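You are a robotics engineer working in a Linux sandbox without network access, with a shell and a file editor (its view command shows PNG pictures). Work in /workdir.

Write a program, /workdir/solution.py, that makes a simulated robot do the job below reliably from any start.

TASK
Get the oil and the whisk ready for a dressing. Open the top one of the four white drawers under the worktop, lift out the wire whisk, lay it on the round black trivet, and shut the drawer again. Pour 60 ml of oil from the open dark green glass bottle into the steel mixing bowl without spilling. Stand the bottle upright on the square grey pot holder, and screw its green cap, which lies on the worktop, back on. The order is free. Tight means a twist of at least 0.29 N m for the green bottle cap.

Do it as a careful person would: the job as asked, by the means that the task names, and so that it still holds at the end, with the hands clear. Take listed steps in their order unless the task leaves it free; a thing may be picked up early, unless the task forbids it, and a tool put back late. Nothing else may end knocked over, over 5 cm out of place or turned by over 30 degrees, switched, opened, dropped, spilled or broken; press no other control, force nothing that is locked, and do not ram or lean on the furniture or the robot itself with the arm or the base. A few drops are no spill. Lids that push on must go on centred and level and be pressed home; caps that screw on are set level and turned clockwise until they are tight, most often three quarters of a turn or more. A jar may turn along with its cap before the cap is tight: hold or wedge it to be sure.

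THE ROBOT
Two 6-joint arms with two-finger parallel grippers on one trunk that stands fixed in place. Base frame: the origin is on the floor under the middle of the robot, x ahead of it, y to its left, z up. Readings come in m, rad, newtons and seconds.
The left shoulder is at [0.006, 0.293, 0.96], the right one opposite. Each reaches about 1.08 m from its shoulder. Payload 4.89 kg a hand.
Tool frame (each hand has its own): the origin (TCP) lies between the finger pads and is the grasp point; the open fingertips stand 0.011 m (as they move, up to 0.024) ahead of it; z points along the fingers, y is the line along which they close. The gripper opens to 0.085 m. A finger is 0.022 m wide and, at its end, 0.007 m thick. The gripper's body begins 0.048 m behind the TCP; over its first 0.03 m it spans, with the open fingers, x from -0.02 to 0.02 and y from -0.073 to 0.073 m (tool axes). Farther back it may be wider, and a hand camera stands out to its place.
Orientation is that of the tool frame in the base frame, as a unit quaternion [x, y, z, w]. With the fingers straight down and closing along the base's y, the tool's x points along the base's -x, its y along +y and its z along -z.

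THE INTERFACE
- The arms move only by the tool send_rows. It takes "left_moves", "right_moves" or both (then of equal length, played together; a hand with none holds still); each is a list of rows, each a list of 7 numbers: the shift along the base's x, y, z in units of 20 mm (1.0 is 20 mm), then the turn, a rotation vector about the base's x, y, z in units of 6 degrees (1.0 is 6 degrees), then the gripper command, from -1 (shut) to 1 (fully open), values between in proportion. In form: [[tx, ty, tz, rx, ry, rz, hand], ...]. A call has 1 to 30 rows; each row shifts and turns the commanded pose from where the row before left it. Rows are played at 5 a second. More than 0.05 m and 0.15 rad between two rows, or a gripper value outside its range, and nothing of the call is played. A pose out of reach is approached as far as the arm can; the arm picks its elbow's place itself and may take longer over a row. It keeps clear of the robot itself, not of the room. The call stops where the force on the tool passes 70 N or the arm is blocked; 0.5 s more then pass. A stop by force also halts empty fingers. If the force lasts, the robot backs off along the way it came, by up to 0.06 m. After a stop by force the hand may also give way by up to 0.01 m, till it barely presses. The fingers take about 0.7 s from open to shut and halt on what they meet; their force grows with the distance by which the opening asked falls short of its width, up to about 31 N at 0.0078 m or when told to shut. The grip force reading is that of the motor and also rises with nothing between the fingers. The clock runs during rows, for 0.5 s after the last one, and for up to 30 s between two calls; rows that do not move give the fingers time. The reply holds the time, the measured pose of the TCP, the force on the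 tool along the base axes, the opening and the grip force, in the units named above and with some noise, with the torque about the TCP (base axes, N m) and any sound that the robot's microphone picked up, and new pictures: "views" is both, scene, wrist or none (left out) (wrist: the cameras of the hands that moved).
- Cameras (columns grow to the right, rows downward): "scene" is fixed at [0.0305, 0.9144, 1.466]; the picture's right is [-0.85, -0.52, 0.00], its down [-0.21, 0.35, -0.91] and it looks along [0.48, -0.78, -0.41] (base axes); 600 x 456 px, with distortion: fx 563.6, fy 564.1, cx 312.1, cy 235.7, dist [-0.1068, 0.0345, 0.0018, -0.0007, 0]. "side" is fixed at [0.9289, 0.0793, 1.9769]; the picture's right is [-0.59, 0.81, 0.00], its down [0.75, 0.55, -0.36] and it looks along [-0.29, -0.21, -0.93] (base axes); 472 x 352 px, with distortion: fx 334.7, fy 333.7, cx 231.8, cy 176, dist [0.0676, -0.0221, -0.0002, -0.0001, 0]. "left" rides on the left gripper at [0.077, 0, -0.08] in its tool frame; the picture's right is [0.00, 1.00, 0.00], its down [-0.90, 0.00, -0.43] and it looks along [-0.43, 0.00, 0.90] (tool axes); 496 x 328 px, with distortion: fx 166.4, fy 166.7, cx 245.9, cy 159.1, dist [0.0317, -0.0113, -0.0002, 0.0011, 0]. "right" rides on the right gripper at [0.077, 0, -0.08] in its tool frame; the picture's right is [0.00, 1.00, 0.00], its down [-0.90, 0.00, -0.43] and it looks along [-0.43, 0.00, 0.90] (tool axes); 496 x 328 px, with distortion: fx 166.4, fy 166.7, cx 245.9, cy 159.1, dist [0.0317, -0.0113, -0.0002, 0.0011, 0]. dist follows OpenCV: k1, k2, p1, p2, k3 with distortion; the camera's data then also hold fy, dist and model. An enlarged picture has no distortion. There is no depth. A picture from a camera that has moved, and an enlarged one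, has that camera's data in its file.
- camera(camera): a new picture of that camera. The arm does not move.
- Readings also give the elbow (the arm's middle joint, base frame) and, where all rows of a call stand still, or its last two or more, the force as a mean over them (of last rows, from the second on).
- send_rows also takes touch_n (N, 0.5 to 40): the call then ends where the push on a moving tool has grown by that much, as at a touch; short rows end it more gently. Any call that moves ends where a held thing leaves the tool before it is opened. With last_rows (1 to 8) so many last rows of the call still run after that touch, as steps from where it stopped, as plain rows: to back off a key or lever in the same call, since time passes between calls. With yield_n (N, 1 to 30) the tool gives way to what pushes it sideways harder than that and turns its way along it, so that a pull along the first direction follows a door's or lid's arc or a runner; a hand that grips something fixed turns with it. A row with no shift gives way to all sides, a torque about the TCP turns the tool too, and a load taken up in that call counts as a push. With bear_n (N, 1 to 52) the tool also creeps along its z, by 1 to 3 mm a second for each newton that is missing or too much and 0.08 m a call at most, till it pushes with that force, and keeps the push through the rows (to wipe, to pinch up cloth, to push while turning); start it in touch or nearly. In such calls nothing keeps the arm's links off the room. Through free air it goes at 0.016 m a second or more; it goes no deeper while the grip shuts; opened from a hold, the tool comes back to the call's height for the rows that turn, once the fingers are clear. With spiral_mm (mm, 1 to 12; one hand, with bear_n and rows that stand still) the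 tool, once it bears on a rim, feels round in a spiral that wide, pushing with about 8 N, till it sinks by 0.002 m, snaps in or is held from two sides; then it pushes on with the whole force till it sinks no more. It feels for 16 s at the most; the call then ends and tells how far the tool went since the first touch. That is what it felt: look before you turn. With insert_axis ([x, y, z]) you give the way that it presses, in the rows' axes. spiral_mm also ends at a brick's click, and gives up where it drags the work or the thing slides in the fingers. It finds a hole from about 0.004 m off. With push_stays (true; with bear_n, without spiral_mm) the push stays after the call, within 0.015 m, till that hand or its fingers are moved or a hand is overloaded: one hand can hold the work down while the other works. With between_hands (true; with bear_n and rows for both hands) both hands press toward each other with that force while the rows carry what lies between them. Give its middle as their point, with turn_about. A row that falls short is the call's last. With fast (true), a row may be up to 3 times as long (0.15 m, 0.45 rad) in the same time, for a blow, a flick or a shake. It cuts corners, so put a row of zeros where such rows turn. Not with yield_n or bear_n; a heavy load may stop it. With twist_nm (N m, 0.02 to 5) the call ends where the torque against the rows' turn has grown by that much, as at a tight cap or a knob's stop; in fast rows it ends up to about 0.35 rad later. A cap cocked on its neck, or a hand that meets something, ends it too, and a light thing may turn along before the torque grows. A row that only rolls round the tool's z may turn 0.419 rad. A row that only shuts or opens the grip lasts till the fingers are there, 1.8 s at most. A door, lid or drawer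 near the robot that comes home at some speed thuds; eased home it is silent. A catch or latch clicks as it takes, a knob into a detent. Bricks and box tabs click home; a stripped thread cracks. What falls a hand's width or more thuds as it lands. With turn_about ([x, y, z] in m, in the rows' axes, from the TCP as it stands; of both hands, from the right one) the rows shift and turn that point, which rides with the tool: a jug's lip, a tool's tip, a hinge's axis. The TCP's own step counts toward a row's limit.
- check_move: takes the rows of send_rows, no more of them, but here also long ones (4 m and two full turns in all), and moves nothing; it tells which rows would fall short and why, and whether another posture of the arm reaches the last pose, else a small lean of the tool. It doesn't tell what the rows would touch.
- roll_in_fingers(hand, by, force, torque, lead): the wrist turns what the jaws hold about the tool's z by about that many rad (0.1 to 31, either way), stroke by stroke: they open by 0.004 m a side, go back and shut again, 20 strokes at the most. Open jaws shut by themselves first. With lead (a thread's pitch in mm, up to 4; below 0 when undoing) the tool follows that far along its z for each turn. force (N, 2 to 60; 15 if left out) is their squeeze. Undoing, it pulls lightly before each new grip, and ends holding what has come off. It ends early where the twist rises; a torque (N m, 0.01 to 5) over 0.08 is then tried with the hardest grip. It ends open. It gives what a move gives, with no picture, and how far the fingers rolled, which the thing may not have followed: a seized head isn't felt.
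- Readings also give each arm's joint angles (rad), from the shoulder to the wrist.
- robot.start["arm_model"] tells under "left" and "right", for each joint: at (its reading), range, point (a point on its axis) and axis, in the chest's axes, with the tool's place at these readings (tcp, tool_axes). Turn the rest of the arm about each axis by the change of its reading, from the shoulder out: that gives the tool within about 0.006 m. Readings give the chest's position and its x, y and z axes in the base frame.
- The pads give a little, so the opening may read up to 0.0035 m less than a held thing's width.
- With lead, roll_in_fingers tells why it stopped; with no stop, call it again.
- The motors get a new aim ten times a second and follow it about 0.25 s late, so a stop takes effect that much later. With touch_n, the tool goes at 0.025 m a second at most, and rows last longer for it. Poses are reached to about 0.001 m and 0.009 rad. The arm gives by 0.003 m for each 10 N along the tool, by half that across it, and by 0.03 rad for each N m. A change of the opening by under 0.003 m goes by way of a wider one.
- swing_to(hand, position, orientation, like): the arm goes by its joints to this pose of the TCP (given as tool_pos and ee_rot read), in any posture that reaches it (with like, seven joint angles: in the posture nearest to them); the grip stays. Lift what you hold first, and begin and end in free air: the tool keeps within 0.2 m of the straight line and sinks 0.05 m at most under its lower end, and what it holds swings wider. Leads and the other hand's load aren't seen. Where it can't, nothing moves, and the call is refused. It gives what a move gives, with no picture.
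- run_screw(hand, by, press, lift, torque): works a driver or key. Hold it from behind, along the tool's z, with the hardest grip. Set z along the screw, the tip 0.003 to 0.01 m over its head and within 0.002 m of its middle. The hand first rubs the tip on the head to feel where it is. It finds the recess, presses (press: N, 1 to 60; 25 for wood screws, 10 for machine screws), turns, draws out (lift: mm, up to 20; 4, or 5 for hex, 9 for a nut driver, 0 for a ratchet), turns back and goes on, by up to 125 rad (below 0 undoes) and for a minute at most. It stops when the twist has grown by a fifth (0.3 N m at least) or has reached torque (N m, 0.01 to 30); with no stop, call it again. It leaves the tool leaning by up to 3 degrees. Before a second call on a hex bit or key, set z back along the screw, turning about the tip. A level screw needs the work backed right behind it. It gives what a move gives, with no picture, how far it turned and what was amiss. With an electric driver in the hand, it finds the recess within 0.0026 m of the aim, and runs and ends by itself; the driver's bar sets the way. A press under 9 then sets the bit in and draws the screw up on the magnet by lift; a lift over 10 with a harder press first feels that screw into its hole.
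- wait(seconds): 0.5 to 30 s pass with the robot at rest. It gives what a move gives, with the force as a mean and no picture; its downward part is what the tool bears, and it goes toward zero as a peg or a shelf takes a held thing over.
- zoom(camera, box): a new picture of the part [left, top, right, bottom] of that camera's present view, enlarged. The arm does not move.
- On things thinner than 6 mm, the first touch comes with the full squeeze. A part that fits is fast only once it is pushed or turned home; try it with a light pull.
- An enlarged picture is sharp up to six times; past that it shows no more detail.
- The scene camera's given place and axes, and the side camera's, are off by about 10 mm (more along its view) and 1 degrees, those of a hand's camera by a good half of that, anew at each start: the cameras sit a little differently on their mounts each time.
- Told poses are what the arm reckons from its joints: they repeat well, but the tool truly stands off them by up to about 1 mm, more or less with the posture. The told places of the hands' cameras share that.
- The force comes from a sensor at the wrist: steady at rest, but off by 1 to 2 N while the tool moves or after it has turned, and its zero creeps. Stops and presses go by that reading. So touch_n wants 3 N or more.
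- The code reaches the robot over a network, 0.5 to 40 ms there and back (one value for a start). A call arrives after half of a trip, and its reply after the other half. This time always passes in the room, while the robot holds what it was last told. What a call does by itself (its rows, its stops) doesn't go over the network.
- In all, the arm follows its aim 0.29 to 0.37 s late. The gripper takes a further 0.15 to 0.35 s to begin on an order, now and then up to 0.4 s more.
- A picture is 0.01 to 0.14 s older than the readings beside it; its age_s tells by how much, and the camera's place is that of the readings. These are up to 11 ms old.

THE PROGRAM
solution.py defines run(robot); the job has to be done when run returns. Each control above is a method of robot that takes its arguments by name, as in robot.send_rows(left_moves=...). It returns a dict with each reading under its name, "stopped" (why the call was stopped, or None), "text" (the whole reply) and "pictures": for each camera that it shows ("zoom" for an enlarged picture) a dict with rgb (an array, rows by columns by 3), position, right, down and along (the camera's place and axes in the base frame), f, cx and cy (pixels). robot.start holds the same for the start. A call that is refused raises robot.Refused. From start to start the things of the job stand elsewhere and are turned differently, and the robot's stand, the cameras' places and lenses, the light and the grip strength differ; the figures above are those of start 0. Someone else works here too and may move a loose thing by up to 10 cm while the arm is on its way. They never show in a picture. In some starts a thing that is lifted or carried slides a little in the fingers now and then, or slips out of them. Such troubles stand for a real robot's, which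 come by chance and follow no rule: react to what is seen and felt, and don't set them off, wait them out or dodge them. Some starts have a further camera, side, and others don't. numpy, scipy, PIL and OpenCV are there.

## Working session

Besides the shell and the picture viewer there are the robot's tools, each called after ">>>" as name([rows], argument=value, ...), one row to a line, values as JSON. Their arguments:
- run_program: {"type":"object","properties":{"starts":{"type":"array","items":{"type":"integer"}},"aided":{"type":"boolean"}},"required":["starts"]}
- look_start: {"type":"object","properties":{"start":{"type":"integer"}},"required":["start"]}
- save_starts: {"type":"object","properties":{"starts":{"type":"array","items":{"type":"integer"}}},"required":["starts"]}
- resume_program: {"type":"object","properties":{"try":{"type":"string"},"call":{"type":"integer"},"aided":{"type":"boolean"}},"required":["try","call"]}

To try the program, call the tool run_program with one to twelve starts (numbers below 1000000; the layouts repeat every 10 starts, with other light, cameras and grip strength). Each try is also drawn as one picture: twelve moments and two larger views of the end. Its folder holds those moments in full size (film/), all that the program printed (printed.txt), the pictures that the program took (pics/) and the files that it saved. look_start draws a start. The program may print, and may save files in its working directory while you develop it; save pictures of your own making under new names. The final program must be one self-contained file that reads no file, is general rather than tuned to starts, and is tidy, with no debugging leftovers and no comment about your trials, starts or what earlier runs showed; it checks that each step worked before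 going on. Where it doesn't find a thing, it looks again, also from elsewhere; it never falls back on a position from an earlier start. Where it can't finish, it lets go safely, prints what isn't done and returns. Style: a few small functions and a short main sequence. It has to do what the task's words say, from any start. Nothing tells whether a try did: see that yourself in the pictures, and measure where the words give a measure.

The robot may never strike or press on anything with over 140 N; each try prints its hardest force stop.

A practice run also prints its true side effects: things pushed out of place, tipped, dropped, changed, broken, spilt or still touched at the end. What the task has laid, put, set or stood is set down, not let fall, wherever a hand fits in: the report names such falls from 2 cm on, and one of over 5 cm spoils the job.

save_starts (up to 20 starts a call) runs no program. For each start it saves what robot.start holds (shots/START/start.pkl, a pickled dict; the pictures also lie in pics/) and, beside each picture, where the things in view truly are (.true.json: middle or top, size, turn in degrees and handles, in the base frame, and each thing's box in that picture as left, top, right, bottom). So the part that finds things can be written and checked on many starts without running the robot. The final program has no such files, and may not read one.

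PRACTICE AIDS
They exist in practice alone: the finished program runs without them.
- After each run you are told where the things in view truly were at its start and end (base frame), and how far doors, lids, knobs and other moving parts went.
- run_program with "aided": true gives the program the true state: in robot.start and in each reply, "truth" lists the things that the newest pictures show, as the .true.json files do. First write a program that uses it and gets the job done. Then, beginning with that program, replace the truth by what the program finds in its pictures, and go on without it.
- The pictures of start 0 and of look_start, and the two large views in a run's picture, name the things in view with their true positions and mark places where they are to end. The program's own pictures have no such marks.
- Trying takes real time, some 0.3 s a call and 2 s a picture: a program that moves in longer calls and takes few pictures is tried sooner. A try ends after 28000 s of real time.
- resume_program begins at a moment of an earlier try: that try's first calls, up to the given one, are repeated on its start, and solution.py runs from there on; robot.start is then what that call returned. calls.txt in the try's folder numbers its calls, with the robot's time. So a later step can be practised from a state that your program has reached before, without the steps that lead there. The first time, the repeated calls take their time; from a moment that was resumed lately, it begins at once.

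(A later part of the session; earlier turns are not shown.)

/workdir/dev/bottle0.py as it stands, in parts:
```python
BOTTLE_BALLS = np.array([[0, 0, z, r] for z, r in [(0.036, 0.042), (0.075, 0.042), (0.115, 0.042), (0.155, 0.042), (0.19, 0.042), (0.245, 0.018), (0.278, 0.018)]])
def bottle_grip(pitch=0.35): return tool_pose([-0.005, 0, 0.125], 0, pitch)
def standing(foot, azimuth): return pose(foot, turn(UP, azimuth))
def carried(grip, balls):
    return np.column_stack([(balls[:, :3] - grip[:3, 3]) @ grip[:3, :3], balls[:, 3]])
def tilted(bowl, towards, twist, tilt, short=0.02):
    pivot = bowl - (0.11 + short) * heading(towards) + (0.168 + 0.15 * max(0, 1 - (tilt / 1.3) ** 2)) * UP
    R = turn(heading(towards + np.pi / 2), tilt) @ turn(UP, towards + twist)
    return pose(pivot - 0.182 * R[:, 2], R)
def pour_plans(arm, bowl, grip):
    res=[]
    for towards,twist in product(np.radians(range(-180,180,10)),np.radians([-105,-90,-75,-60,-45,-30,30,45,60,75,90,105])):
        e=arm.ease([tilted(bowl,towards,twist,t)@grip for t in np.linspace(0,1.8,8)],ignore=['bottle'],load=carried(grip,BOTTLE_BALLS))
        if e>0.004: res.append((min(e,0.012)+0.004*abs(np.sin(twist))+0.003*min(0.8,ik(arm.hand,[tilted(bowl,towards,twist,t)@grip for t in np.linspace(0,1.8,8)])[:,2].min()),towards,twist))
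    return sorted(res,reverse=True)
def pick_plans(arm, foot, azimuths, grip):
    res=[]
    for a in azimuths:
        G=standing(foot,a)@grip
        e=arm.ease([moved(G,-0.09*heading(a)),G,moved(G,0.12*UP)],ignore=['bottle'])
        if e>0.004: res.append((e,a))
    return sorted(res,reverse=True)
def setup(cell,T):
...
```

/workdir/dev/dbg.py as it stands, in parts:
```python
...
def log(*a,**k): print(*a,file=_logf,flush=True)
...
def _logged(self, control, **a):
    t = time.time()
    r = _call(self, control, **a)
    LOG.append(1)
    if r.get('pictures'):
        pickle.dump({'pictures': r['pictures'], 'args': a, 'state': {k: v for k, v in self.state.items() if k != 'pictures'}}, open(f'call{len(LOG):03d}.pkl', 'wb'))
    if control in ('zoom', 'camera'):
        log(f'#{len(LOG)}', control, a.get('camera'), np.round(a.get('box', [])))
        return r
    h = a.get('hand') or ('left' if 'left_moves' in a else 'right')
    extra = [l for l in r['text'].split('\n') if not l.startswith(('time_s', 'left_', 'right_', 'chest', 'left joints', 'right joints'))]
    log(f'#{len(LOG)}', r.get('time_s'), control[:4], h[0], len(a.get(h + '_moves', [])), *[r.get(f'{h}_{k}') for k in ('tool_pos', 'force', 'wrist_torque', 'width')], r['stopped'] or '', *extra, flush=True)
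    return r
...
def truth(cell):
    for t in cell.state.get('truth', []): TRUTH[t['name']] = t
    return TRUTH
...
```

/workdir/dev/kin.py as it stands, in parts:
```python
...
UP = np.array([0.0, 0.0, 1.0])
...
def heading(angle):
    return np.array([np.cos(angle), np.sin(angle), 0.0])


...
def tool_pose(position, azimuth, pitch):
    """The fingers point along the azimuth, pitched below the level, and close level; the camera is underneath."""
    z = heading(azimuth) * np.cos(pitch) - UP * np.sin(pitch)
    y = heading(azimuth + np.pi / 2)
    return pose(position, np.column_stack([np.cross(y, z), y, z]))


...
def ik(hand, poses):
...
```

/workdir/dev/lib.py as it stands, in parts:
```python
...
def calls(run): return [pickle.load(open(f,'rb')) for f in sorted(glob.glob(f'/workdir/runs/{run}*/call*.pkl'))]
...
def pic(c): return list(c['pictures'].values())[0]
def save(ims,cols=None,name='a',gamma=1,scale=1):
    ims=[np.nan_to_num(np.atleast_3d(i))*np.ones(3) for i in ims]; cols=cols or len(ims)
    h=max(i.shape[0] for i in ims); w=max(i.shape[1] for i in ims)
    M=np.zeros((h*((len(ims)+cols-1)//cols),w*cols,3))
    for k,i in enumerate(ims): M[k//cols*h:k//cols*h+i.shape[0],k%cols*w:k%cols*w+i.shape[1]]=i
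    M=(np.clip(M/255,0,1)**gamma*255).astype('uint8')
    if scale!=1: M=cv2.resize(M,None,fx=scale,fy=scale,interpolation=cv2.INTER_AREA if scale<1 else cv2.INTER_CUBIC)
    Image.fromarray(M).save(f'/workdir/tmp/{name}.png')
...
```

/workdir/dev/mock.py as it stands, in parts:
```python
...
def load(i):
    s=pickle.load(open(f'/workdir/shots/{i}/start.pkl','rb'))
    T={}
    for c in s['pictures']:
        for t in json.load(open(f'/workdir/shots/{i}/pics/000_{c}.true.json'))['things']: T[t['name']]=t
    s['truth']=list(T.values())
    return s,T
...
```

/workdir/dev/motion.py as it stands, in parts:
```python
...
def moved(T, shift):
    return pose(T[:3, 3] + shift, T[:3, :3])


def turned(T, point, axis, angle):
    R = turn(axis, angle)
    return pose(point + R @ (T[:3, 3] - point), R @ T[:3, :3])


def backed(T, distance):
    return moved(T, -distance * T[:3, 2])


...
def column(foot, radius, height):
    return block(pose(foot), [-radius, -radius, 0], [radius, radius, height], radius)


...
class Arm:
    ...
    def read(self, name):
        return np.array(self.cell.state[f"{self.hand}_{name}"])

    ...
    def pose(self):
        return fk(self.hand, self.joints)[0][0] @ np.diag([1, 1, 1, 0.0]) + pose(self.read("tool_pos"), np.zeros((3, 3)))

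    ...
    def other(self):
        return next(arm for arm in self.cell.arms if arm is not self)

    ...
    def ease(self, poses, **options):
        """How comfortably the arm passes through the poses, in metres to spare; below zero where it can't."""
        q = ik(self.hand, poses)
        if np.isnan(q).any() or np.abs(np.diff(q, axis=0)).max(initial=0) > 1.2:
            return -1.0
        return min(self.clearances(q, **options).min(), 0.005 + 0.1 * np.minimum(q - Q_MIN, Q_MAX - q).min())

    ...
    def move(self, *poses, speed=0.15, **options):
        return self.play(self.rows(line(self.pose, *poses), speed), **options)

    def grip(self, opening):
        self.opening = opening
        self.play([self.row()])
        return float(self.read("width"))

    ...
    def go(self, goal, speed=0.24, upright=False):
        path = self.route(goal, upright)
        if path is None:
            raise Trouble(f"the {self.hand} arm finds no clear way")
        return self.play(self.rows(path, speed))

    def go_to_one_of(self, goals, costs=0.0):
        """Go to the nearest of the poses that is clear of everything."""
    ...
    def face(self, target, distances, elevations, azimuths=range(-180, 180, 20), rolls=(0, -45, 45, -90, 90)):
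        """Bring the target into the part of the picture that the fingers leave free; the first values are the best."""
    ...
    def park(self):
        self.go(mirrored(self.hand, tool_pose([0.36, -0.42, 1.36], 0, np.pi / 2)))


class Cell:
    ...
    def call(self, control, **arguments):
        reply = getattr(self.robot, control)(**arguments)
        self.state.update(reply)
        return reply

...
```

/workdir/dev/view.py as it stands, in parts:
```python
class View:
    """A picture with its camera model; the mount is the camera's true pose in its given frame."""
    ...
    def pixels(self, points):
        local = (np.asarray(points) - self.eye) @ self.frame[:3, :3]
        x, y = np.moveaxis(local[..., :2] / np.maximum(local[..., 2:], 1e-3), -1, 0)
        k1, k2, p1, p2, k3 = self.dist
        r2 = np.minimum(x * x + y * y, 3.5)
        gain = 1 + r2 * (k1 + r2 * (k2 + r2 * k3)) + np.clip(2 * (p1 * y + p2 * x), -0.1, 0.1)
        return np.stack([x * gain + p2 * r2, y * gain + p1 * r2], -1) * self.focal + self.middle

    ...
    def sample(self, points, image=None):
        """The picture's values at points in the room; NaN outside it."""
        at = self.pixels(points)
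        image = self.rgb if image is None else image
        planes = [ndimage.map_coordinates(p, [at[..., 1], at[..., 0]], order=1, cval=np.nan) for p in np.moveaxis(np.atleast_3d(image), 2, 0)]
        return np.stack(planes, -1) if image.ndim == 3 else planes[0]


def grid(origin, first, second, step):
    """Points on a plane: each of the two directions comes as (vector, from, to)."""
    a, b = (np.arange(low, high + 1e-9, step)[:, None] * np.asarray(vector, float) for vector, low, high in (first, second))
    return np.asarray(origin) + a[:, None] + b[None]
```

```bash
cd /workdir/dev; cat >> bottle0.py <<'E'
def zoom_on(cell, cam, point, radius):
    if cam in ('left','right'):
        arm=cell.arms[cam=='right']; v=View(cell.robot.start['pictures'][cam]); 
        v.frame=arm.pose@np.linalg.inv(arm.home)@v.given; v.eye=v.frame[:3,3]
    else: v=View(cell.robot.start['pictures'][cam])
    px=v.pixels(point+radius*np.vstack([v.frame[:3,:3].T,-v.frame[:3,:3].T]))
    H,W=v.rgb.shape[:2]
    lo=np.clip(px.min(0),0,[W-9,H-9]);hi=np.clip(px.max(0),lo+8,[W,H])
    return cell.call('zoom',camera=cam,box=[int(x) for x in (*lo,*hi)])
E
cat > e3.py <<'E'
def run(robot):
    cell=Cell(robot); T=truth(cell); F,foot,yaw,bowl,mat=setup(cell,T)
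    g=bottle_grip()
    for arm in cell.arms:
        pk=pick_plans(arm,foot,yaw+np.arange(-2,2)*np.pi/2,g); pp=pour_plans(arm,bowl,g)
        if pk and pp: break
    w=arm.other; w.park()
    a=pk[0][1]; G=standing(foot,a)@g
    arm.go(moved(G,-0.12*heading(a))); cell.call('camera',camera=arm.hand)
    T=truth(cell); log(T['olive oil bottle'],foot)
    arm.move(G,speed=0.08); cell.call('camera',camera=arm.hand)
    arm.grip(0); cell.call('wait',seconds=1)
    del cell.obstacles['bottle']; arm.load=carried(g,BOTTLE_BALLS)
    arm.move(moved(G,0.12*UP),speed=0.08); cell.call('wait',seconds=1); cell.call('camera',camera=arm.hand)
    log(truth(cell)['olive oil bottle'])
    _,towards,twist=pp[0]
    P=lambda t:tilted(bowl,towards,twist,np.radians(t))@g
    arm.go(P(0),speed=0.12,upright=True)
    w.face(bowl,[0.45,0.55,0.65,0.75,0.9],[62,55,50,45,40],azimuths=range(-90,91,8),rolls=[0,-45,45])
    def shots():
        zoom_on(cell,w.hand,bowl+0.04*UP,0.12); log(truth(cell)['steel mixing bowl'])
        if 'side' in robot.start['pictures']: zoom_on(cell,'side',bowl+0.04*UP,0.13)
        zoom_on(cell,w.hand,arm.pose[:3,3],0.17); log(truth(cell)['olive oil bottle'])
    shots(); zoom_on(cell,'scene',arm.pose[:3,3],0.17)
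    arm.move(*[P(t) for t in range(10,71,10)],speed=0.12)
    for t in [70,74,78,80,82,84,85,86,87,88,89,90,91,92,93,94]:
        arm.move(P(t),speed=0.05); log('tilt',t); shots()
    arm.move(*[P(t) for t in range(80,-1,-10)],speed=0.12); cell.call('wait',seconds=1)
    shots(); zoom_on(cell,'scene',arm.pose[:3,3],0.17); cell.call('camera',camera=arm.hand)
E
cat kin.py motion.py view.py dbg.py bottle0.py e3.py > ../solution.py; for i in 0 1 2 4; do python3 mock.py $i 2>&1| tail -3; tail -1 ../tmp/log.txt; done
```

```text
#88 camera right []
#88 camera left []
#88 camera left []
#88 camera left []
```

>>> run_program(starts=[1,2,4], aided=true)

```text
start 1: the program ran to its end; ended at 58 s after 88 calls; force stops 0; side effects: olive oil is still touched; picture: runs/006_start1/film.png
truly, at the start (base frame, m): top worktop drawer middle [0.965, 0.192, 0.746], slid to 0.0 (shut 0.0, open 0.475); trivet middle [0.96, 0.023, 0.879], turned 140.0 degrees; olive oil bottle middle [0.68, 0.435, 1.016], turned 96.0 degrees; steel mixing bowl middle [0.901, 0.386, 0.922], turned 136.0 degrees; pot holder middle [0.777, 0.15, 0.876], turned -44.0 degrees
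truly, at the end (base frame, m): top worktop drawer middle [0.965, 0.192, 0.746], slid to 0.0 (shut 0.0, open 0.475); trivet middle [0.96, 0.023, 0.879], turned 140.0 degrees; olive oil bottle middle [0.779, 0.343, 1.152], turned 20.0 degrees; steel mixing bowl middle [0.901, 0.386, 0.922], turned 136.0 degrees; pot holder middle [0.777, 0.15, 0.876], turned -44.0 degrees; green bottle cap middle [0.665, 0.255, 0.881], turned -45.0 degrees; oven glove middle [0.74, 0.656, 0.884], turned -54.0 degrees; tomato slice middle [1.11, 0.266, 0.887], turned -126.0 degrees; tomato slice middle [1.114, 0.281, 0.882], turned 107.0 degrees; tomato slice middle [1.109, 0.232, 0.877], turned 54.0 degrees; clear plastic bowl middle [1.138, 0.255, 0.906], turned -45.0 degrees; tomato slice middle [1.133, 0.291, 0.877], turned -143.0 degrees; tomato slice middle [1.128, 0.22, 0.882], turned -159.0 degrees
truly, parts that move: top worktop drawer slides from 0 (shut) to 475 (open) mm: 0 at the start, 0 to 0 on the way, 0 at the end; kitchen scale tare button slides from 0 (shut) to 2 (open) mm: -0 at the start, -0 to -0 on the way, -0 at the end

start 2: the program ran to its end; ended at 56 s after 88 calls; force stops 0; side effects: olive oil is still touched; picture: runs/006_start2/film.png
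truly, at the start (base frame, m): top worktop drawer middle [0.918, -0.247, 0.746], slid to 0.0 (shut 0.0, open 0.475); trivet middle [0.799, -0.339, 0.879], turned 3.0 degrees; olive oil bottle middle [0.881, 0.206, 1.016], turned 70.0 degrees; steel mixing bowl middle [1.02, -0.05, 0.922], turned -90.0 degrees; pot holder middle [0.8, -0.13, 0.876], turned -90.0 degrees
truly, at the end (base frame, m): top worktop drawer middle [0.918, -0.247, 0.746], slid to 0.0 (shut 0.0, open 0.475); trivet middle [0.799, -0.339, 0.879], turned 3.0 degrees; olive oil bottle middle [0.907, -0.115, 1.151], turned 45.0 degrees; steel mixing bowl middle [1.02, -0.05, 0.922], turned -90.0 degrees; pot holder middle [0.8, -0.13, 0.876], turned -90.0 degrees; green bottle cap middle [0.75, 0.01, 0.881], turned -90.0 degrees; tomato slice middle [1.073, -0.296, 0.887], turned -171.0 degrees; tomato slice middle [1.086, -0.289, 0.882], turned 62.0 degrees; tomato slice middle [1.049, -0.32, 0.877], turned 9.0 degrees; clear plastic bowl middle [1.085, -0.325, 0.906], turned -90.0 degrees; tomato slice middle [1.054, -0.342, 0.882], turned 156.0 degrees; tomato slice middle [1.107, -0.296, 0.877], turned 172.0 degrees; tomato slice middle [1.067, -0.35, 0.887], turned 80.0 degrees; tomato slice middle [1.116, -0.329, 0.887], turned 35.0 degrees; tomato slice middle [1.116, -0.344, 0.882], turned -36.0 degrees; tomato slice middle [1.099, -0.358, 0.877], turned -157.0 degrees
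truly, parts that move: top worktop drawer slides from 0 (shut) to 475 (open) mm: 0 at the start, 0 to 0 on the way, 0 at the end; kitchen scale tare button slides from 0 (shut) to 2 (open) mm: -0 at the start, -0 to -0 on the way, -0 at the end

start 4: the program ran to its end; ended at 57 s after 88 calls; force stops 0; side effects: olive oil is still touched; picture: runs/006_start4/film.png
truly, at the start (base frame, m): top worktop drawer middle [0.895, 0.262, 0.746], slid to 0.0 (shut 0.0, open 0.475); trivet middle [0.874, 0.078, 0.879], turned -46.0 degrees; olive oil bottle middle [0.503, 0.556, 1.016], turned 28.0 degrees; steel mixing bowl middle [0.87, 0.52, 0.922], turned 45.0 degrees; pot holder middle [0.728, 0.261, 0.876], turned -45.0 degrees
truly, at the end (base frame, m): top worktop drawer middle [0.895, 0.262, 0.746], slid to 0.0 (shut 0.0, open 0.475); trivet middle [0.874, 0.078, 0.879], turned -46.0 degrees; olive oil bottle middle [0.757, 0.456, 1.151], turned 30.0 degrees; steel mixing bowl middle [0.87, 0.52, 0.922], turned 45.0 degrees; pot holder middle [0.728, 0.261, 0.876], turned -45.0 degrees; green bottle cap middle [0.594, 0.325, 0.881], turned -45.0 degrees; oven glove middle [0.669, 0.727, 0.884], turned -54.0 degrees; tomato slice middle [1.039, 0.337, 0.887], turned -126.0 degrees; kitchen scale tare button middle [0.89, 0.742, 0.889], slid to -0.0 (shut 0.0, open 0.002); tomato slice middle [1.043, 0.352, 0.882], turned 107.0 degrees; tomato slice middle [1.063, 0.361, 0.877], turned -143.0 degrees; tomato slice middle [1.039, 0.303, 0.877], turned 54.0 degrees; clear plastic bowl middle [1.068, 0.325, 0.906], turned -45.0 degrees; tomato slice middle [1.058, 0.291, 0.882], turned -159.0 degrees; tomato slice middle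 [1.092, 0.344, 0.887], turned 80.0 degrees; tomato slice middle [1.072, 0.295, 0.887], turned 125.0 degrees
truly, parts that move: top worktop drawer slides from 0 (shut) to 475 (open) mm: 0 at the start, 0 to 0 on the way, 0 at the end; kitchen scale tare button slides from 0 (shut) to 2 (open) mm: -0 at the start, -0 to -0 on the way, -0 at the end
```

```bash
cd /workdir/dev; grep -v "zoom\|camera" ../runs/006_start1/log.txt | grep -v "steel" | sed "s/{'name': 'olive oil bottle', //; s/'size': [^]]*], //" | cut -c1-150 | awk 'NR<18 || NR>54'; cat > t.py <<'E'
from lib import *
ims=[]
for i in (1,2,4):
    C=calls(f'006_start{i}')[7:]
    for k in (0,4,7,10,13,15,16):
        ims.append(pic(C[3*k])['rgb'][20:-20,110:-110])
save(ims,7,scale=0.8)
E
python3 t.py
```

```text
#1 2.8 send r 9 [0.3598, -0.4197, 1.3604] [0.8, 0.8, -0.3] [-0.11, 0.11, -0.02] 0.0851 
#2 7.8 send l 21 [0.5554, 0.4223, 0.9953] [3.2, -2.5, 2.8] [0.09, 0.59, 0.36] 0.0851 
'centre': [0.68, 0.435, 1.016], 'yaw': 96.0, 'tilt': 0, 'foot_top_z': [0.87, 1.162]} [0.68  0.435 0.87 ]
#4 10.3 send l 9 [0.6758, 0.4337, 0.9953] [2.7, -3.1, 2.7] [0.11, 0.54, 0.44] 0.0851 
#6 12.1 send l 1 [0.6757, 0.434, 0.9953] [3.2, -3.3, 3.0] [0.16, 0.64, 0.41] 0.0696 
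#7 13.6 wait r 0 [0.3599, -0.4196, 1.3604] [0.4, 0.1, 0.1] [0.0, 0.05, -0.02] 0.0851 
#8 16.0 send l 9 [0.675, 0.4344, 1.1148] [3.2, -3.3, -5.4] [0.15, 0.58, 0.47] 0.0696 
#9 17.6 wait r 0 [0.3601, -0.4195, 1.3604] [0.2, -0.4, -0.4] [0.06, 0.02, 0.01] 0.0851 
'centre': [0.679, 0.435, 1.135], 'yaw': 96.0, 'tilt': 0, 'foot_top_z': [0.989, 1.281]}
#11 22.2 send l 20 [0.7769, 0.3468, 1.1308] [4.8, -4.5, -13.6] [-0.47, 0.07, -0.47] 0.0696 
#12 27.8 send r 20 [0.7564, 0.2109, 1.1566] [0.3, -0.9, 3.2] [-0.03, 0.07, -0.11] 0.0851 
'centre': [0.779, 0.343, 1.151], 'yaw': 19.0, 'tilt': 1, 'foot_top_z': [1.005, 1.298]}
#17 32.3 send l 19 [0.7268, 0.328, 1.0358] [2.8, -1.5, -13.6] [-0.72, -0.06, -0.44] 0.0696 
#18 33.3 send l 2 [0.727, 0.3281, 1.0363] [2.5, -1.7, -13.8] [-0.74, -0.1, -0.41] 0.0696 
tilt 70
'centre': [0.746, 0.331, 1.044], 'yaw': 20.0, 'tilt': 70, 'foot_top_z': [0.96, 1.127]}
#22 34.8 send l 4 [0.7257, 0.3275, 1.0243] [2.7, -1.1, -13.4] [-0.71, -0.09, -0.43] 0.0696 
'centre': [0.744, 0.331, 1.04], 'yaw': -142.0, 'tilt': 91, 'foot_top_z': [1.001, 1.079]}
#74 49.5 send l 2 [0.7234, 0.3261, 1.041] [0.9, 0.0, -12.3] [-0.75, 0.04, -0.22] 0.0696 
tilt 93
'centre': [0.743, 0.33, 1.04], 'yaw': -155.0, 'tilt': 93, 'foot_top_z': [0.997, 1.083]}
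#78 50.6 send l 2 [0.7238, 0.3264, 1.0414] [1.0, 0.1, -12.6] [-0.81, 0.04, -0.22] 0.0696 
tilt 94
'centre': [0.744, 0.33, 1.04], 'yaw': -156.0, 'tilt': 94, 'foot_top_z': [0.996, 1.085]}
#82 56.2 send l 24 [0.7776, 0.3464, 1.1313] [4.8, -4.3, -12.0] [-0.45, 0.06, -0.48] 0.0696 
#83 57.7 wait r 0 [0.7564, 0.2109, 1.1565] [0.5, -0.5, 3.0] [-0.05, 0.07, -0.13] 0.0851 
'centre': [0.779, 0.343, 1.152], 'yaw': 20.0, 'tilt': 1, 'foot_top_z': [1.005, 1.298]}
```

View /workdir/tmp/a.png

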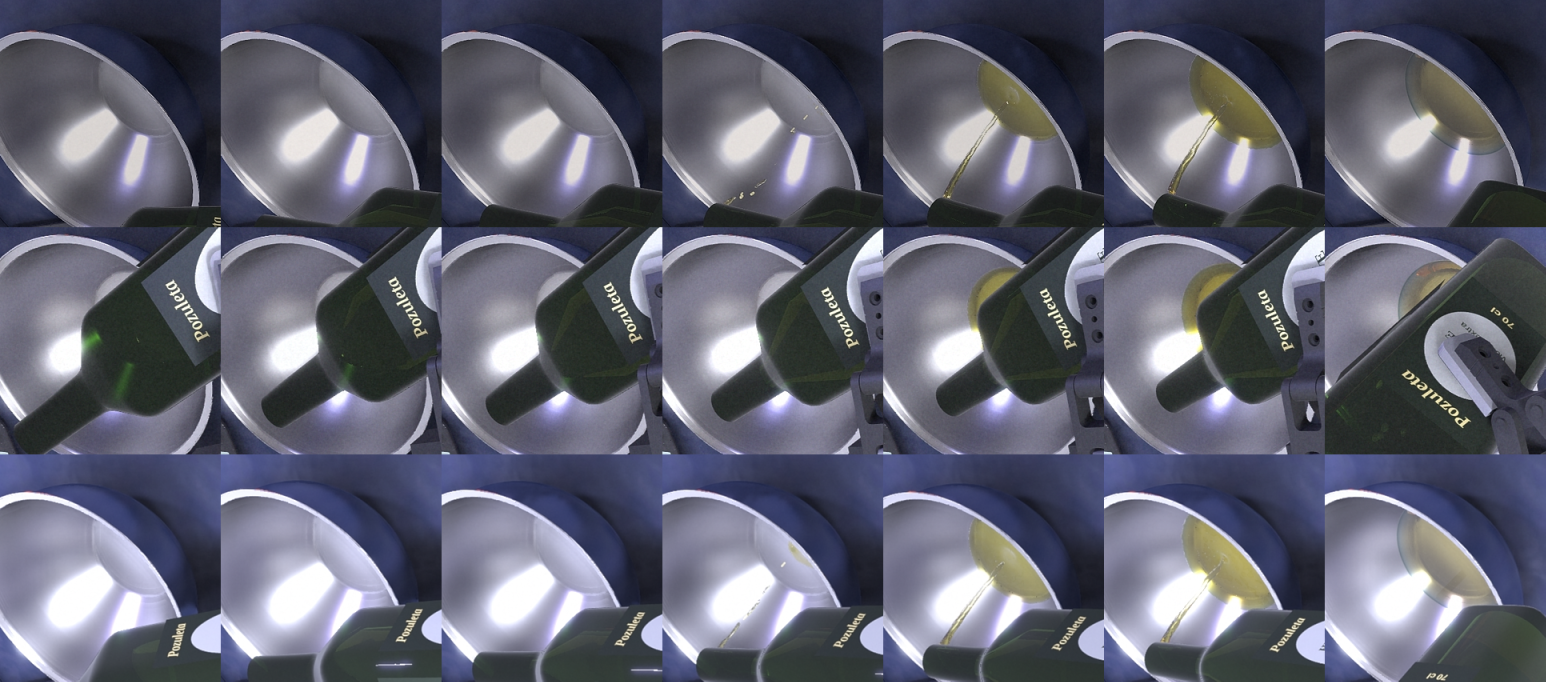

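```bash
cd /workdir/dev; cat > t.py <<'E'
from lib import *
ims=[]
for i in (1,4):
    C=calls(f'006_start{i}')[7:]; s,T=load(i); b=np.array([*T['steel mixing bowl']['centre'][:2],0.88])
    for k in (9,10,11,12,13,14,15,16):
        ims.append(View(pic(C[3*k+1])).sample(grid(b,([1,0,0],-0.085,0.085),([0,1,0],-0.085,0.085),0.0009)))
save(ims,8)
ims=[]
for i in (1,4):
    C=calls(f'006_start{i}')
    ims+=[pic(C[2])['rgb'][:,100:400],pic(C[-1])['rgb'][:,100:400],pic(C[6])['rgb'][50:,200:400],pic(C[-2])['rgb'][50:,200:400],pic(C[-5])['rgb'][:,80:420]]
save(ims,5,name='b',gamma=0.6,scale=0.9)
E
python3 t.py
```

```text
(no output)
```

View /workdir/tmp/a.png

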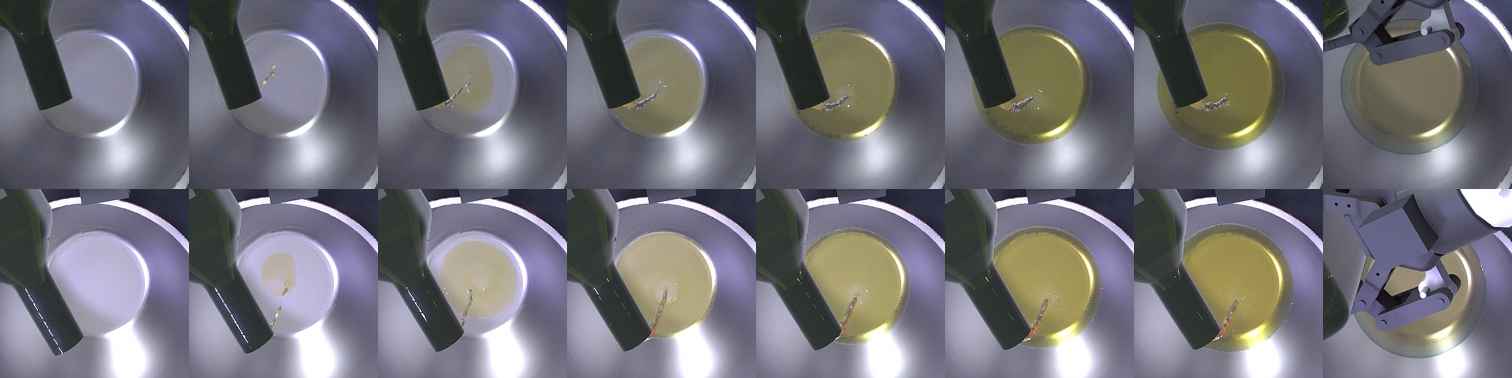

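View /workdir/tmp/b.png

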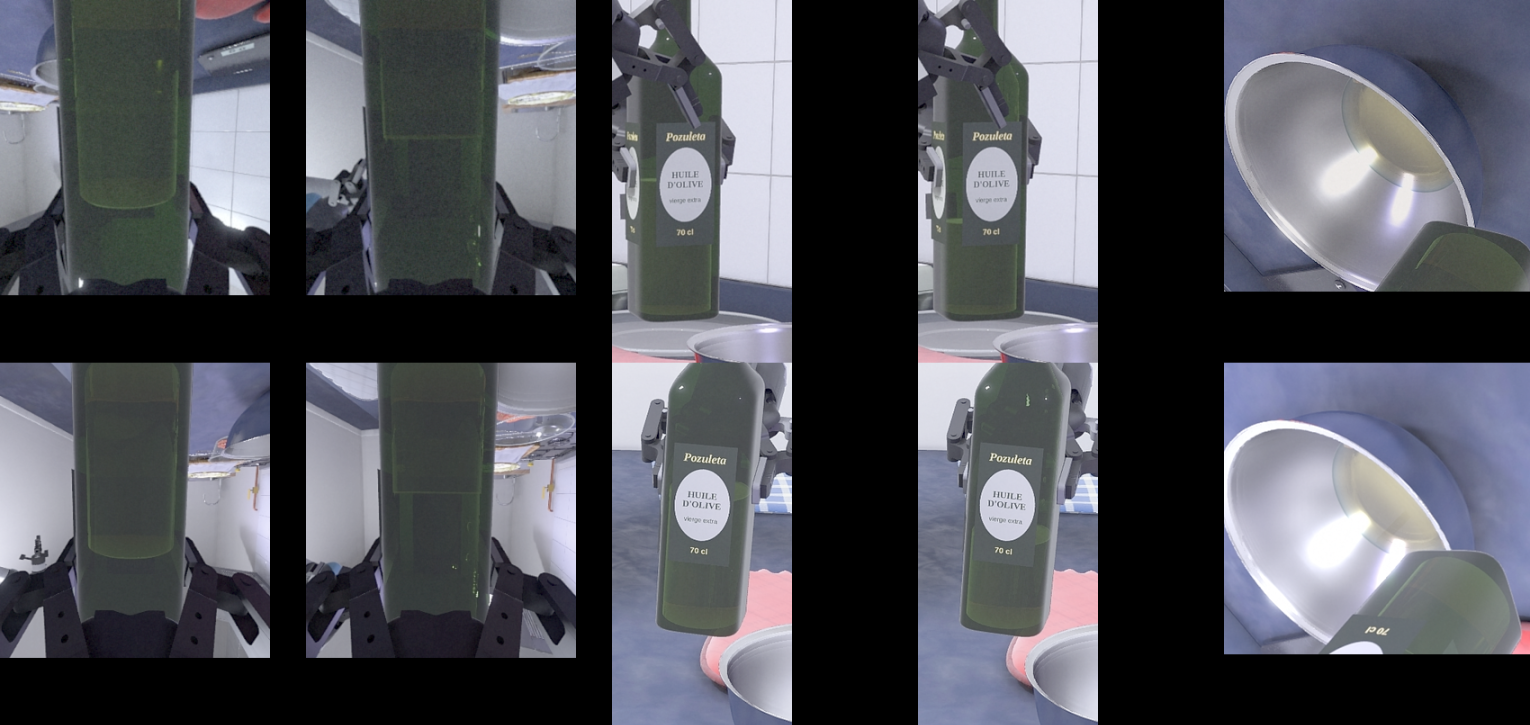

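```bash
cd /workdir/dev; cat >> bottle0.py <<'E'
def cap_pose(base, azimuth, pitch):
    return backed(tool_pose(base+0.012*UP,azimuth,pitch), 0.021-(0.009-0.011*np.cos(pitch))/np.sin(pitch))
def cap_plans(cell, spot):
    res=[]; g=bottle_grip()
    for arm in cell.arms:
        holds=pick_plans(arm.other,spot,np.radians(range(-180,180,10)),g)
        for pitch,mid in product(np.radians([90,80,70,60]),np.radians(range(-180,180,10))):
            poses=[cap_pose(spot+0.31*UP,mid+d,pitch) for d in np.radians([50,25,0,-25,-50])]
            if arm.ease(poses,ignore=['bottle'])<0.012: continue
            for e,b in holds:
                e2=arm.ease(poses,ignore=['bottle'],other=ik(arm.other.hand,standing(spot,b)@g))
                res.append((min(e,0.03)+min(e2,0.03)+0.03*pitch,arm,pitch,mid,b))
    return sorted(res,key=lambda r:-r[0])
E
cat > e4.py <<'E'
def run(robot):
    cell=Cell(robot); T=truth(cell); F,foot,yaw,bowl,mat=setup(cell,T)
    g=bottle_grip()
    for arm in cell.arms:
        pk=pick_plans(arm,foot,yaw+np.arange(-2,2)*np.pi/2,g)
        if pk: break
    w=arm.other; w.park()
    a=pk[0][1]; G=standing(foot,a)@g
    arm.go(moved(G,-0.12*heading(a)))
    arm.move(G,speed=0.08)
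    arm.grip(0)
    del cell.obstacles['bottle']; arm.load=carried(g,BOTTLE_BALLS)
    arm.move(moved(G,0.08*UP),speed=0.08)
    for _,C,pitch,mid,b in cap_plans(cell,mat):
        pl=pick_plans(arm,mat,b+np.arange(4)*np.pi/2 if C is arm else [b],g)
        if pl: break
    log(C.hand,np.degrees([pitch,mid,b,pl[0][1]]))
    a=pl[0][1]; G=standing(mat,a)@g
    arm.go(moved(G,0.05*UP),speed=0.12,upright=True)
    arm.move(moved(G,0.012*UP),speed=0.06)
    arm.move(moved(G,-0.01*UP),speed=0.012,touch_n=5); cell.call('wait',seconds=0.5)
    arm.load=np.zeros((0,4)); cell.obstacles['bottle']=column(mat,0.045,0.295)
    H=C.other
    if C is arm:
        arm.grip(0.085); arm.move(moved(G,-0.1*heading(a))); arm.park()
        G=standing(mat,b)@g
        H.go(moved(G,-0.11*heading(b))); H.move(G,speed=0.08); H.grip(0)
    C.face((F@[0.078,0.257,0.87,1])[:3],[0.25,0.3,0.4],[70,60]); cell.call('camera',camera=C.hand)
    cap=np.array([*truth(cell)['green bottle cap']['centre'][:2],0.87])
    goals=np.array([cap_pose(cap+0.05*UP,a,pitch) for a in np.radians(range(-180,180,10))])
    goals=np.array([G for G in goals if C.ease([moved(G,-0.05*UP)],other=H.joints,ignore=['worktop','cupboards'],opening=0.06)>0.015])
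    C.opening=0.06
    C.go_to_one_of(goals); cell.call('camera',camera=C.hand)
    C.move(moved(C.pose,-0.05*UP),speed=0.06); C.grip(0); cell.call('camera',camera=C.hand)
    C.move(moved(C.pose,0.05*UP)); cell.call('camera',camera=C.hand); log(truth(cell)['green bottle cap'])
    top=mat+0.292*UP; a=mid+np.radians(50)
    C.go(cap_pose(top+0.025*UP,a,pitch)); cell.call('camera',camera=C.hand); T=truth(cell); log(T['green bottle cap'],T['olive oil bottle'])
    top=np.array(T['olive oil bottle']['centre'])+0.146*UP
    C.move(cap_pose(top+0.008*UP,a,pitch),speed=0.03); cell.call('camera',camera=C.hand); zoom_on(cell,C.hand,top,0.035); zoom_on(cell,'scene',top,0.05)
    C.move(cap_pose(top-0.025*UP,a,pitch),speed=0.01,touch_n=5); zoom_on(cell,'scene',top,0.05); zoom_on(cell,C.hand,top,0.035); log(truth(cell)['green bottle cap'])
    for k in range(8):
        cell.call('wait',seconds=0.5); t0=C.read('wrist_torque')[2]; P0=C.pose
        for j in range(1,11):
            C.move(moved(turned(P0,top,UP,-np.radians(10*j)),-0.0001*j*UP),speed=0.15)
            if C.read('wrist_torque')[2]-t0>0.75: break
        zoom_on(cell,'scene',top,0.05); T=truth(cell); log(T['green bottle cap'],T['olive oil bottle']['yaw'])
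        C.grip(0.05)
        if j<10: break
        C.move(turned(C.pose,top,UP,np.radians(50)),turned(C.pose,top,UP,np.radians(100)),speed=0.24); C.grip(0)
    C.move(moved(C.pose,0.04*UP)); H.grip(0.085); H.move(moved(H.pose,-0.1*heading(b)))
E
cat kin.py motion.py view.py dbg.py bottle0.py e4.py > ../solution.py; sed -i "s/    s\['truth'\]=list/    d=T['top worktop drawer']; a=-np.array(d['axis'])\/np.linalg.norm(d['axis']); T['green bottle cap']=dict(name='green bottle cap',centre=np.array(d['handles'][0])+0.078*a+0.257*np.cross([0,0,1],a)+[0,0,.119])\n    s['truth']=list/" mock.py;  for i in 0 1 2 4; do python3 mock.py $i 2>&1| tail -3; grep "^left\|^right" ../tmp/log.txt; done
```

```text
  File "/workdir/solution.py", line 272, in go_to_one_of
    raise Trouble(f"the {self.hand} arm has no clear place to go")
<run_path>.Trouble: the right arm has no clear place to go
right [ 70.  20. -30. -30.]
left [ 80. -20.  40.  40.]
  File "/workdir/solution.py", line 272, in go_to_one_of
    raise Trouble(f"the {self.hand} arm has no clear place to go")
<run_path>.Trouble: the right arm has no clear place to go
right [ 70.  20. -30. -30.]
    raise LinAlgError("SVD did not converge")
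numpy.linalg.LinAlgError: SVD did not converge
left [  90. -100.   50.  320.]
```

```bash
cd /workdir/dev; python3 - <<'E'
s=open('e4.py').read()
old=s[s.index("    if C is arm:\n"):s.index("    C.face(")]
s=s.replace(old,"    arm.grip(0.085); arm.move(moved(G,-0.08*heading(a))); arm.park()\n")
s=s.replace("    top=mat+0.292*UP;","    C.park(); G=standing(mat,b)@g\n    H.go(moved(G,-0.08*heading(b))); H.move(G,speed=0.08); H.grip(0)\n    top=mat+0.292*UP;")
open('e4.py','w').write(s)
s=open('dbg.py').read()
s=s.replace("    h = a.get('hand') or ('left' if 'left_moves' in a else 'right')","    h = self.last = a.get('hand') or ('left' if 'left_moves' in a else 'right' if 'right_moves' in a else getattr(self,'last','left'))")
open('dbg.py','w').write(s)
E
cat kin.py motion.py view.py dbg.py bottle0.py e4.py > ../solution.py;  for i in 0 1 2 4; do python3 mock.py $i 2>&1| tail -3; grep "^left\|^right" ../tmp/log.txt; done
```

```text
  File "/workdir/solution.py", line 272, in go_to_one_of
    raise Trouble(f"the {self.hand} arm has no clear place to go")
<run_path>.Trouble: the right arm has no clear place to go
right [ 70.  20. -30. -30.]
left [ 80. -20.  40.  40.]
    return cell.call('zoom',camera=cam,box=[int(x) for x in (*lo,*hi)])
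                                            ~~~^^^
ValueError: cannot convert float NaN to integer
right [ 70.  20. -30. -30.]
    raise LinAlgError("SVD did not converge")
numpy.linalg.LinAlgError: SVD did not converge
left [  90. -100.   50.  320.]
```

>>> run_program(starts=[0,1,4], aided=true)

```text
start 0: the program crashed; ended at 33 s after 14 calls; force stops 0; side effects: none; picture: runs/007_start0/film.png
truly, at the start (base frame, m): top worktop drawer middle [0.828, -0.329, 0.746], slid to 0.0 (shut 0.0, open 0.475); trivet middle [0.66, -0.381, 0.879], turned -46.0 degrees; olive oil bottle middle [0.932, 0.04, 1.016], turned 148.0 degrees; steel mixing bowl middle [1.065, -0.307, 0.922], turned -49.0 degrees; pot holder middle [0.814, -0.15, 0.876], turned -142.0 degrees
truly, at the end (base frame, m): top worktop drawer middle [0.828, -0.329, 0.746], slid to 0.0 (shut 0.0, open 0.475); trivet middle [0.66, -0.381, 0.879], turned -46.0 degrees; olive oil bottle middle [0.815, -0.147, 1.026], turned 151.0 degrees; steel mixing bowl middle [1.065, -0.307, 0.922], turned -49.0 degrees; pot holder middle [0.814, -0.15, 0.876], turned -142.0 degrees; green bottle cap middle [0.891, -0.028, 0.881], turned -135.0 degrees
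truly, parts that move: top worktop drawer slides from 0 (shut) to 475 (open) mm: 0 at the start, 0 to 0 on the way, 0 at the end
Traceback (most recent call last):
  File "solution.py", line 463, in run
    C.go_to_one_of(goals); cell.call('camera',camera=C.hand)
    ~~~~~~~~~~~~~~^^^^^^^
  File "solution.py", line 272, in go_to_one_of
    raise Trouble(f"the {self.hand} arm has no clear place to go")
<run_path>.Trouble: the right arm has no clear place to go

start 1: the program ran to its end; ended at 181 s after 123 calls; force stops 0; side effects: none; picture: runs/007_start1/film.png
truly, at the start (base frame, m): top worktop drawer middle [0.965, 0.192, 0.746], slid to 0.0 (shut 0.0, open 0.475); trivet middle [0.96, 0.023, 0.879], turned 140.0 degrees; olive oil bottle middle [0.68, 0.435, 1.016], turned 96.0 degrees; steel mixing bowl middle [0.901, 0.386, 0.922], turned 136.0 degrees; pot holder middle [0.777, 0.15, 0.876], turned -44.0 degrees
truly, at the end (base frame, m): top worktop drawer middle [0.965, 0.192, 0.746], slid to 0.0 (shut 0.0, open 0.475); trivet middle [0.96, 0.023, 0.879], turned 140.0 degrees; olive oil bottle middle [0.77, 0.145, 1.026], turned 145.0 degrees; steel mixing bowl middle [0.901, 0.386, 0.922], turned 136.0 degrees; pot holder middle [0.781, 0.149, 0.876], turned -44.0 degrees; green bottle cap middle [0.767, 0.146, 1.165], turned 169.0 degrees
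truly, parts that move: top worktop drawer slides from 0 (shut) to 475 (open) mm: 0 at the start, 0 to 0 on the way, 0 at the end; second worktop drawer slides from 0 (shut) to 475 (open) mm: 0 at the start, 0 to 0 on the way, 0 at the end

start 4: the program ran to its end; ended at 161 s after 108 calls; force stops 0; side effects: none; picture: runs/007_start4/film.png
truly, at the start (base frame, m): top worktop drawer middle [0.895, 0.262, 0.746], slid to 0.0 (shut 0.0, open 0.475); trivet middle [0.874, 0.078, 0.879], turned -46.0 degrees; olive oil bottle middle [0.503, 0.556, 1.016], turned 28.0 degrees; steel mixing bowl middle [0.87, 0.52, 0.922], turned 45.0 degrees; pot holder middle [0.728, 0.261, 0.876], turned -45.0 degrees
truly, at the end (base frame, m): top worktop drawer middle [0.895, 0.262, 0.746], slid to 0.0 (shut 0.0, open 0.475); trivet middle [0.874, 0.078, 0.879], turned -46.0 degrees; olive oil bottle middle [0.726, 0.26, 1.026], turned 50.0 degrees; steel mixing bowl middle [0.87, 0.52, 0.922], turned 45.0 degrees; pot holder middle [0.731, 0.26, 0.876], turned -45.0 degrees; green bottle cap middle [0.723, 0.261, 1.165], turned -173.0 degrees; tomato slice middle [1.039, 0.303, 0.877], turned 54.0 degrees; tomato slice middle [1.039, 0.337, 0.887], turned -126.0 degrees; tomato slice middle [1.058, 0.291, 0.882], turned -159.0 degrees; tomato slice middle [1.043, 0.352, 0.882], turned 107.0 degrees; tomato slice middle [1.072, 0.295, 0.887], turned 125.0 degrees; clear plastic bowl middle [1.068, 0.325, 0.906], turned -45.0 degrees
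truly, parts that move: top worktop drawer slides from 0 (shut) to 475 (open) mm: 0 at the start, 0 to 0 on the way, 0 at the end; kitchen scale tare button slides from 0 (shut) to 2 (open) mm: -0 at the start, -0 to -0 on the way, -0 at the end; second worktop drawer slides from 0 (shut) to 475 (open) mm: 0 at the start, 0 to 0 on the way, 0 at the end
```

```bash
cd /workdir/dev; cat > lg <<'E'
#!/bin/bash
# lg run from to
grep -v "zoom\|camera" /workdir/runs/$1/log.txt | sed "s/'size': [^]]*], //g; s/'name': //g; s/'//g; s/, / /g" | awk -v a=${2:-0} -v b=${3:-9999} '/^#/{n=substr($1,2)+0} n>=a&&n<=b' | cut -c1-${4:-220}
E
chmod +x lg; ./lg 007_start1 7 36; for i in 1 4; do ./lg 007_start$i 37 | awk '/^#/{gsub(/[][]/,""); printf "%s%s/%s ", ($3=="wait"?"\nW ":($15>0.04?"o":"")), $14,$11} !/^#/{print}'; echo; done; cat > t.py <<'E'
from lib import *
ims=[]
for i in (1,4):
    C=calls(f'007_start{i}')
    ims+=[pic(C[k])['rgb'][40:,110:390] for k in (1,5,6,9)]+[pic(C[k])['rgb'][80:368,160:440] for k in (7,8)]
save(ims,6,gamma=0.7,scale=0.9)
E
python3 t.py
```

```text
#7 20.6 send l 5 [0.773 0.1471 1.0189] [1.9 -2.0 -1.8] [-0.43 0.8 0.4] 0.0696 
#8 23.1 send l 11 [0.7725 0.1471 1.0054] [0.1 -0.5 -3.5] [-0.06 0.0 0.1] 0.0696 stopped in row 10 (left hand): the force on the tool changed by as much as was asked; the commanded pose now lies on the rows line as far al
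#9 24.1 wait l 0 [0.7725 0.1474 1.0055] [1.6 0.2 -4.8] [-0.05 -0.22 0.04] 0.0696 
#10 26.1 send l 1 [0.7724 0.1473 1.0048] [0.3 0.0 0.4] [-0.03 0.05 0.04] 0.0851 
#11 27.0 send l 4 [0.768 0.1424 1.005] [0.3 0.2 -0.2] [0.02 -0.01 0.01] 0.0851  left hand out of reach approached as far as the arm can: row 1 (row 1: the arm would meet the robots body; short by 0.007 m and 0.0 rad)
#12 32.4 send l 21 [0.36 0.4198 1.3602] [-1.5 1.3 -6.7] [-0.2 -0.26 -0.03] 0.0851 
#13 35.4 send l 12 [0.6981 0.2884 1.036] [-0.4 1.9 -8.3] [-0.61 -0.13 -0.05] 0.0851 
#15 37.1 send l 5 [0.6632 0.2565 0.946] [0.2 1.4 -9.3] [-0.34 -0.2 -0.09] 0.0599 
#17 38.9 send l 6 [0.663 0.2562 0.8956] [0.0 0.7 -9.3] [-0.25 -0.21 -0.07] 0.0599 
#18 41.0 send l 1 [0.663 0.2562 0.8957] [0.3 1.1 -8.9] [-0.3 -0.16 -0.07] 0.0329 
#20 42.2 send l 3 [0.6637 0.256 0.9459] [-0.3 1.0 -10.0] [-0.3 -0.29 -0.08] 0.0329 
{green bottle cap centre: [0.666 0.255 0.931] yaw: -45.0 tilt: 0 foot_top_z: [0.92 0.942]}
#22 45.6 send l 14 [0.3593 0.4198 1.3594] [-1.4 2.3 -6.9] [-0.34 -0.24 -0.04] 0.0329 
#23 50.4 send r 20 [0.7118 0.0957 1.0064] [-0.3 -1.0 2.9] [-0.11 0.16 -0.01] 0.0851 
#24 52.3 send r 6 [0.7728 0.1458 1.0099] [-2.4 -1.5 5.3] [-0.15 0.21 0.03] 0.0851 
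#25 54.1 send r 1 [0.7731 0.1466 1.0094] [-1.9 -0.5 6.3] [-0.18 0.1 -0.05] 0.0759 
#26 58.2 send l 13 [0.7751 0.1501 1.225] [-2.6 2.4 -3.7] [-0.31 -0.48 -0.1] 0.0329 
{green bottle cap centre: [0.777 0.151 1.21] yaw: 26.0 tilt: 0 foot_top_z: [1.199 1.222]} {olive oil bottle centre: [0.771 0.144 1.027] yaw: 148.0 tilt: 1 foot_top_z: [0.881 1.173]}
#28 60.7 send l 5 [0.769 0.1422 1.2068] [-2.0 2.5 -3.1] [-0.33 -0.37 -0.09] 0.0329 
#32 62.8 send l 18 [0.7689 0.1421 1.1981] [-0.3 0.5 0.4] [-0.05 0.04 -0.01] 0.0329 stopped in row 8 (left hand): the force on the tool changed by as much as was asked; the commanded pose now lies on the rows line as far 
{green bottle cap centre: [0.771 0.143 1.184] yaw: 26.0 tilt: 0 foot_top_z: [1.172 1.195]}
#35 63.8 wait l 0 [0.7689 0.1421 1.1982] [-0.4 0.5 -0.1] [-0.03 0.05 -0.01] 0.0329 
#36 65.1 send l 3 [0.7691 0.1425 1.1982] [-0.2 -0.2 -0.8] [0.03 -0.06 -0.01] 0.0329 
0.0/-0.6 0.0/-2.9 -0.01/-4.1 -0.02/-5.0 -0.04/-4.2 -0.03/-3.9 -0.06/-4.0 -0.06/-3.1 -0.09/-3.5 {green bottle cap centre: [0.77 0.144 1.183] yaw: -75.0 tilt: 1 foot_top_z: [1.172 1.194]} 147.0
o-0.11/-8.7 o-0.04/0.2 -0.02/-0.4 
W -0.02/-0.1 -0.02/-1.1 -0.01/-2.8 -0.02/-2.3 0.0/-3.4 -0.02/-1.9 -0.04/-3.6 -0.03/-5.6 -0.06/-3.9 -0.06/-5.7 -0.11/-6.4 {green bottle cap centre: [0.772 0.143 1.177] yaw: -175.0 tilt: 20 foot_top_z: [1.16 1.194]} 147.0
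o-0.13/-8.6 o-0.03/0.2 -0.02/-0.6 
W -0.02/-0.4 0.01/-1.2 -0.02/-0.3 0.01/-2.9 0.01/-2.9 -0.01/-4.3 -0.03/-3.6 -0.05/-3.6 -0.06/-3.5 -0.07/-3.2 -0.07/-4.5 {green bottle cap centre: [0.771 0.148 1.17] yaw: 81.0 tilt: 8 foot_top_z: [1.156 1.183]} 146.0
o-0.12/-8.3 o-0.03/-0.5 -0.01/2.1 
W 0.0/2.9 0.01/3.2 0.03/0.8 0.02/1.1 0.02/-2.7 -0.02/-4.2 0.01/-4.6 -0.01/-5.4 -0.01/-4.8 -0.03/-6.3 -0.07/-6.2 {green bottle cap centre: [0.771 0.146 1.167] yaw: -19.0 tilt: 1 foot_top_z: [1.156 1.178]} 146.0
o-0.1/-8.4 o-0.01/0.2 0.01/0.1 
W 0.01/0.0 0.03/-0.9 0.0/-1.5 0.03/-2.5 -0.01/-3.8 0.02/-4.4 0.01/-4.9 -0.03/-6.0 -0.02/-6.9 -0.06/-7.6 -0.08/-8.0 {green bottle cap centre: [0.772 0.147 1.166] yaw: -120.0 tilt: 1 foot_top_z: [1.155 1.177]} 146.0
o-0.12/-8.9 o-0.02/-0.2 0.0/-0.1 
W 0.01/-0.4 0.02/-0.7 0.03/-1.7 0.03/-2.8 0.03/-3.0 0.19/-3.8 0.42/-4.0 0.48/-3.7 0.82/-5.3 {green bottle cap centre: [0.771 0.148 1.165] yaw: 168.0 tilt: 1 foot_top_z: [1.154 1.176]} 143.0
o-0.07/-6.6 o-0.07/-7.0 o-0.06/3.1 o-0.04/2.7 
-0.02/-0.3 -0.02/-0.3 0.01/1.9 -0.01/2.4 0.01/2.8 0.0/4.4 0.01/5.5 0.01/5.5 0.02/7.1 {green bottle cap centre: [0.727 0.26 1.183] yaw: -165.0 tilt: 1 foot_top_z: [1.172 1.194]} 50.0
o-0.01/-0.6 o0.01/0.1 0.01/1.3 
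W 0.0/1.0 0.0/0.5 -0.01/-0.4 0.01/0.0 0.02/1.9 -0.01/0.3 0.02/1.7 -0.01/2.2 0.03/1.2 -0.02/1.3 0.04/2.0 {green bottle cap centre: [0.727 0.258 1.177] yaw: 96.0 tilt: 20 foot_top_z: [1.158 1.195]} 50.0
o-0.01/-1.1 o0.0/-0.3 0.0/3.3 
W -0.01/3.1 0.04/3.0 0.03/3.2 0.01/3.0 0.02/4.6 0.01/4.3 0.04/6.5 0.03/6.6 0.02/8.2 0.03/9.1 0.02/8.4 {green bottle cap centre: [0.731 0.26 1.167] yaw: -3.0 tilt: 1 foot_top_z: [1.156 1.179]} 50.0
o-0.02/-1.2 o0.01/-0.2 0.01/3.0 
W 0.01/3.4 0.06/4.1 0.05/3.4 0.03/3.1 0.02/2.9 0.03/5.8 0.05/6.4 0.04/6.1 0.06/6.7 0.03/8.9 0.03/7.6 {green bottle cap centre: [0.732 0.259 1.166] yaw: -102.0 tilt: 1 foot_top_z: [1.155 1.178]} 50.0
o-0.02/-1.0 o-0.01/-0.2 0.0/4.9 
W 0.01/4.4 0.04/3.5 0.04/3.9 0.03/5.1 0.04/5.0 0.2/5.3 0.4/4.6 0.52/6.4 1.27/6.4 {green bottle cap centre: [0.73 0.26 1.165] yaw: -176.0 tilt: 0 foot_top_z: [1.154 1.177]} 48.0
o-0.02/-1.0 o-0.02/-1.2 o0.03/0.4 o0.18/0.6 
```

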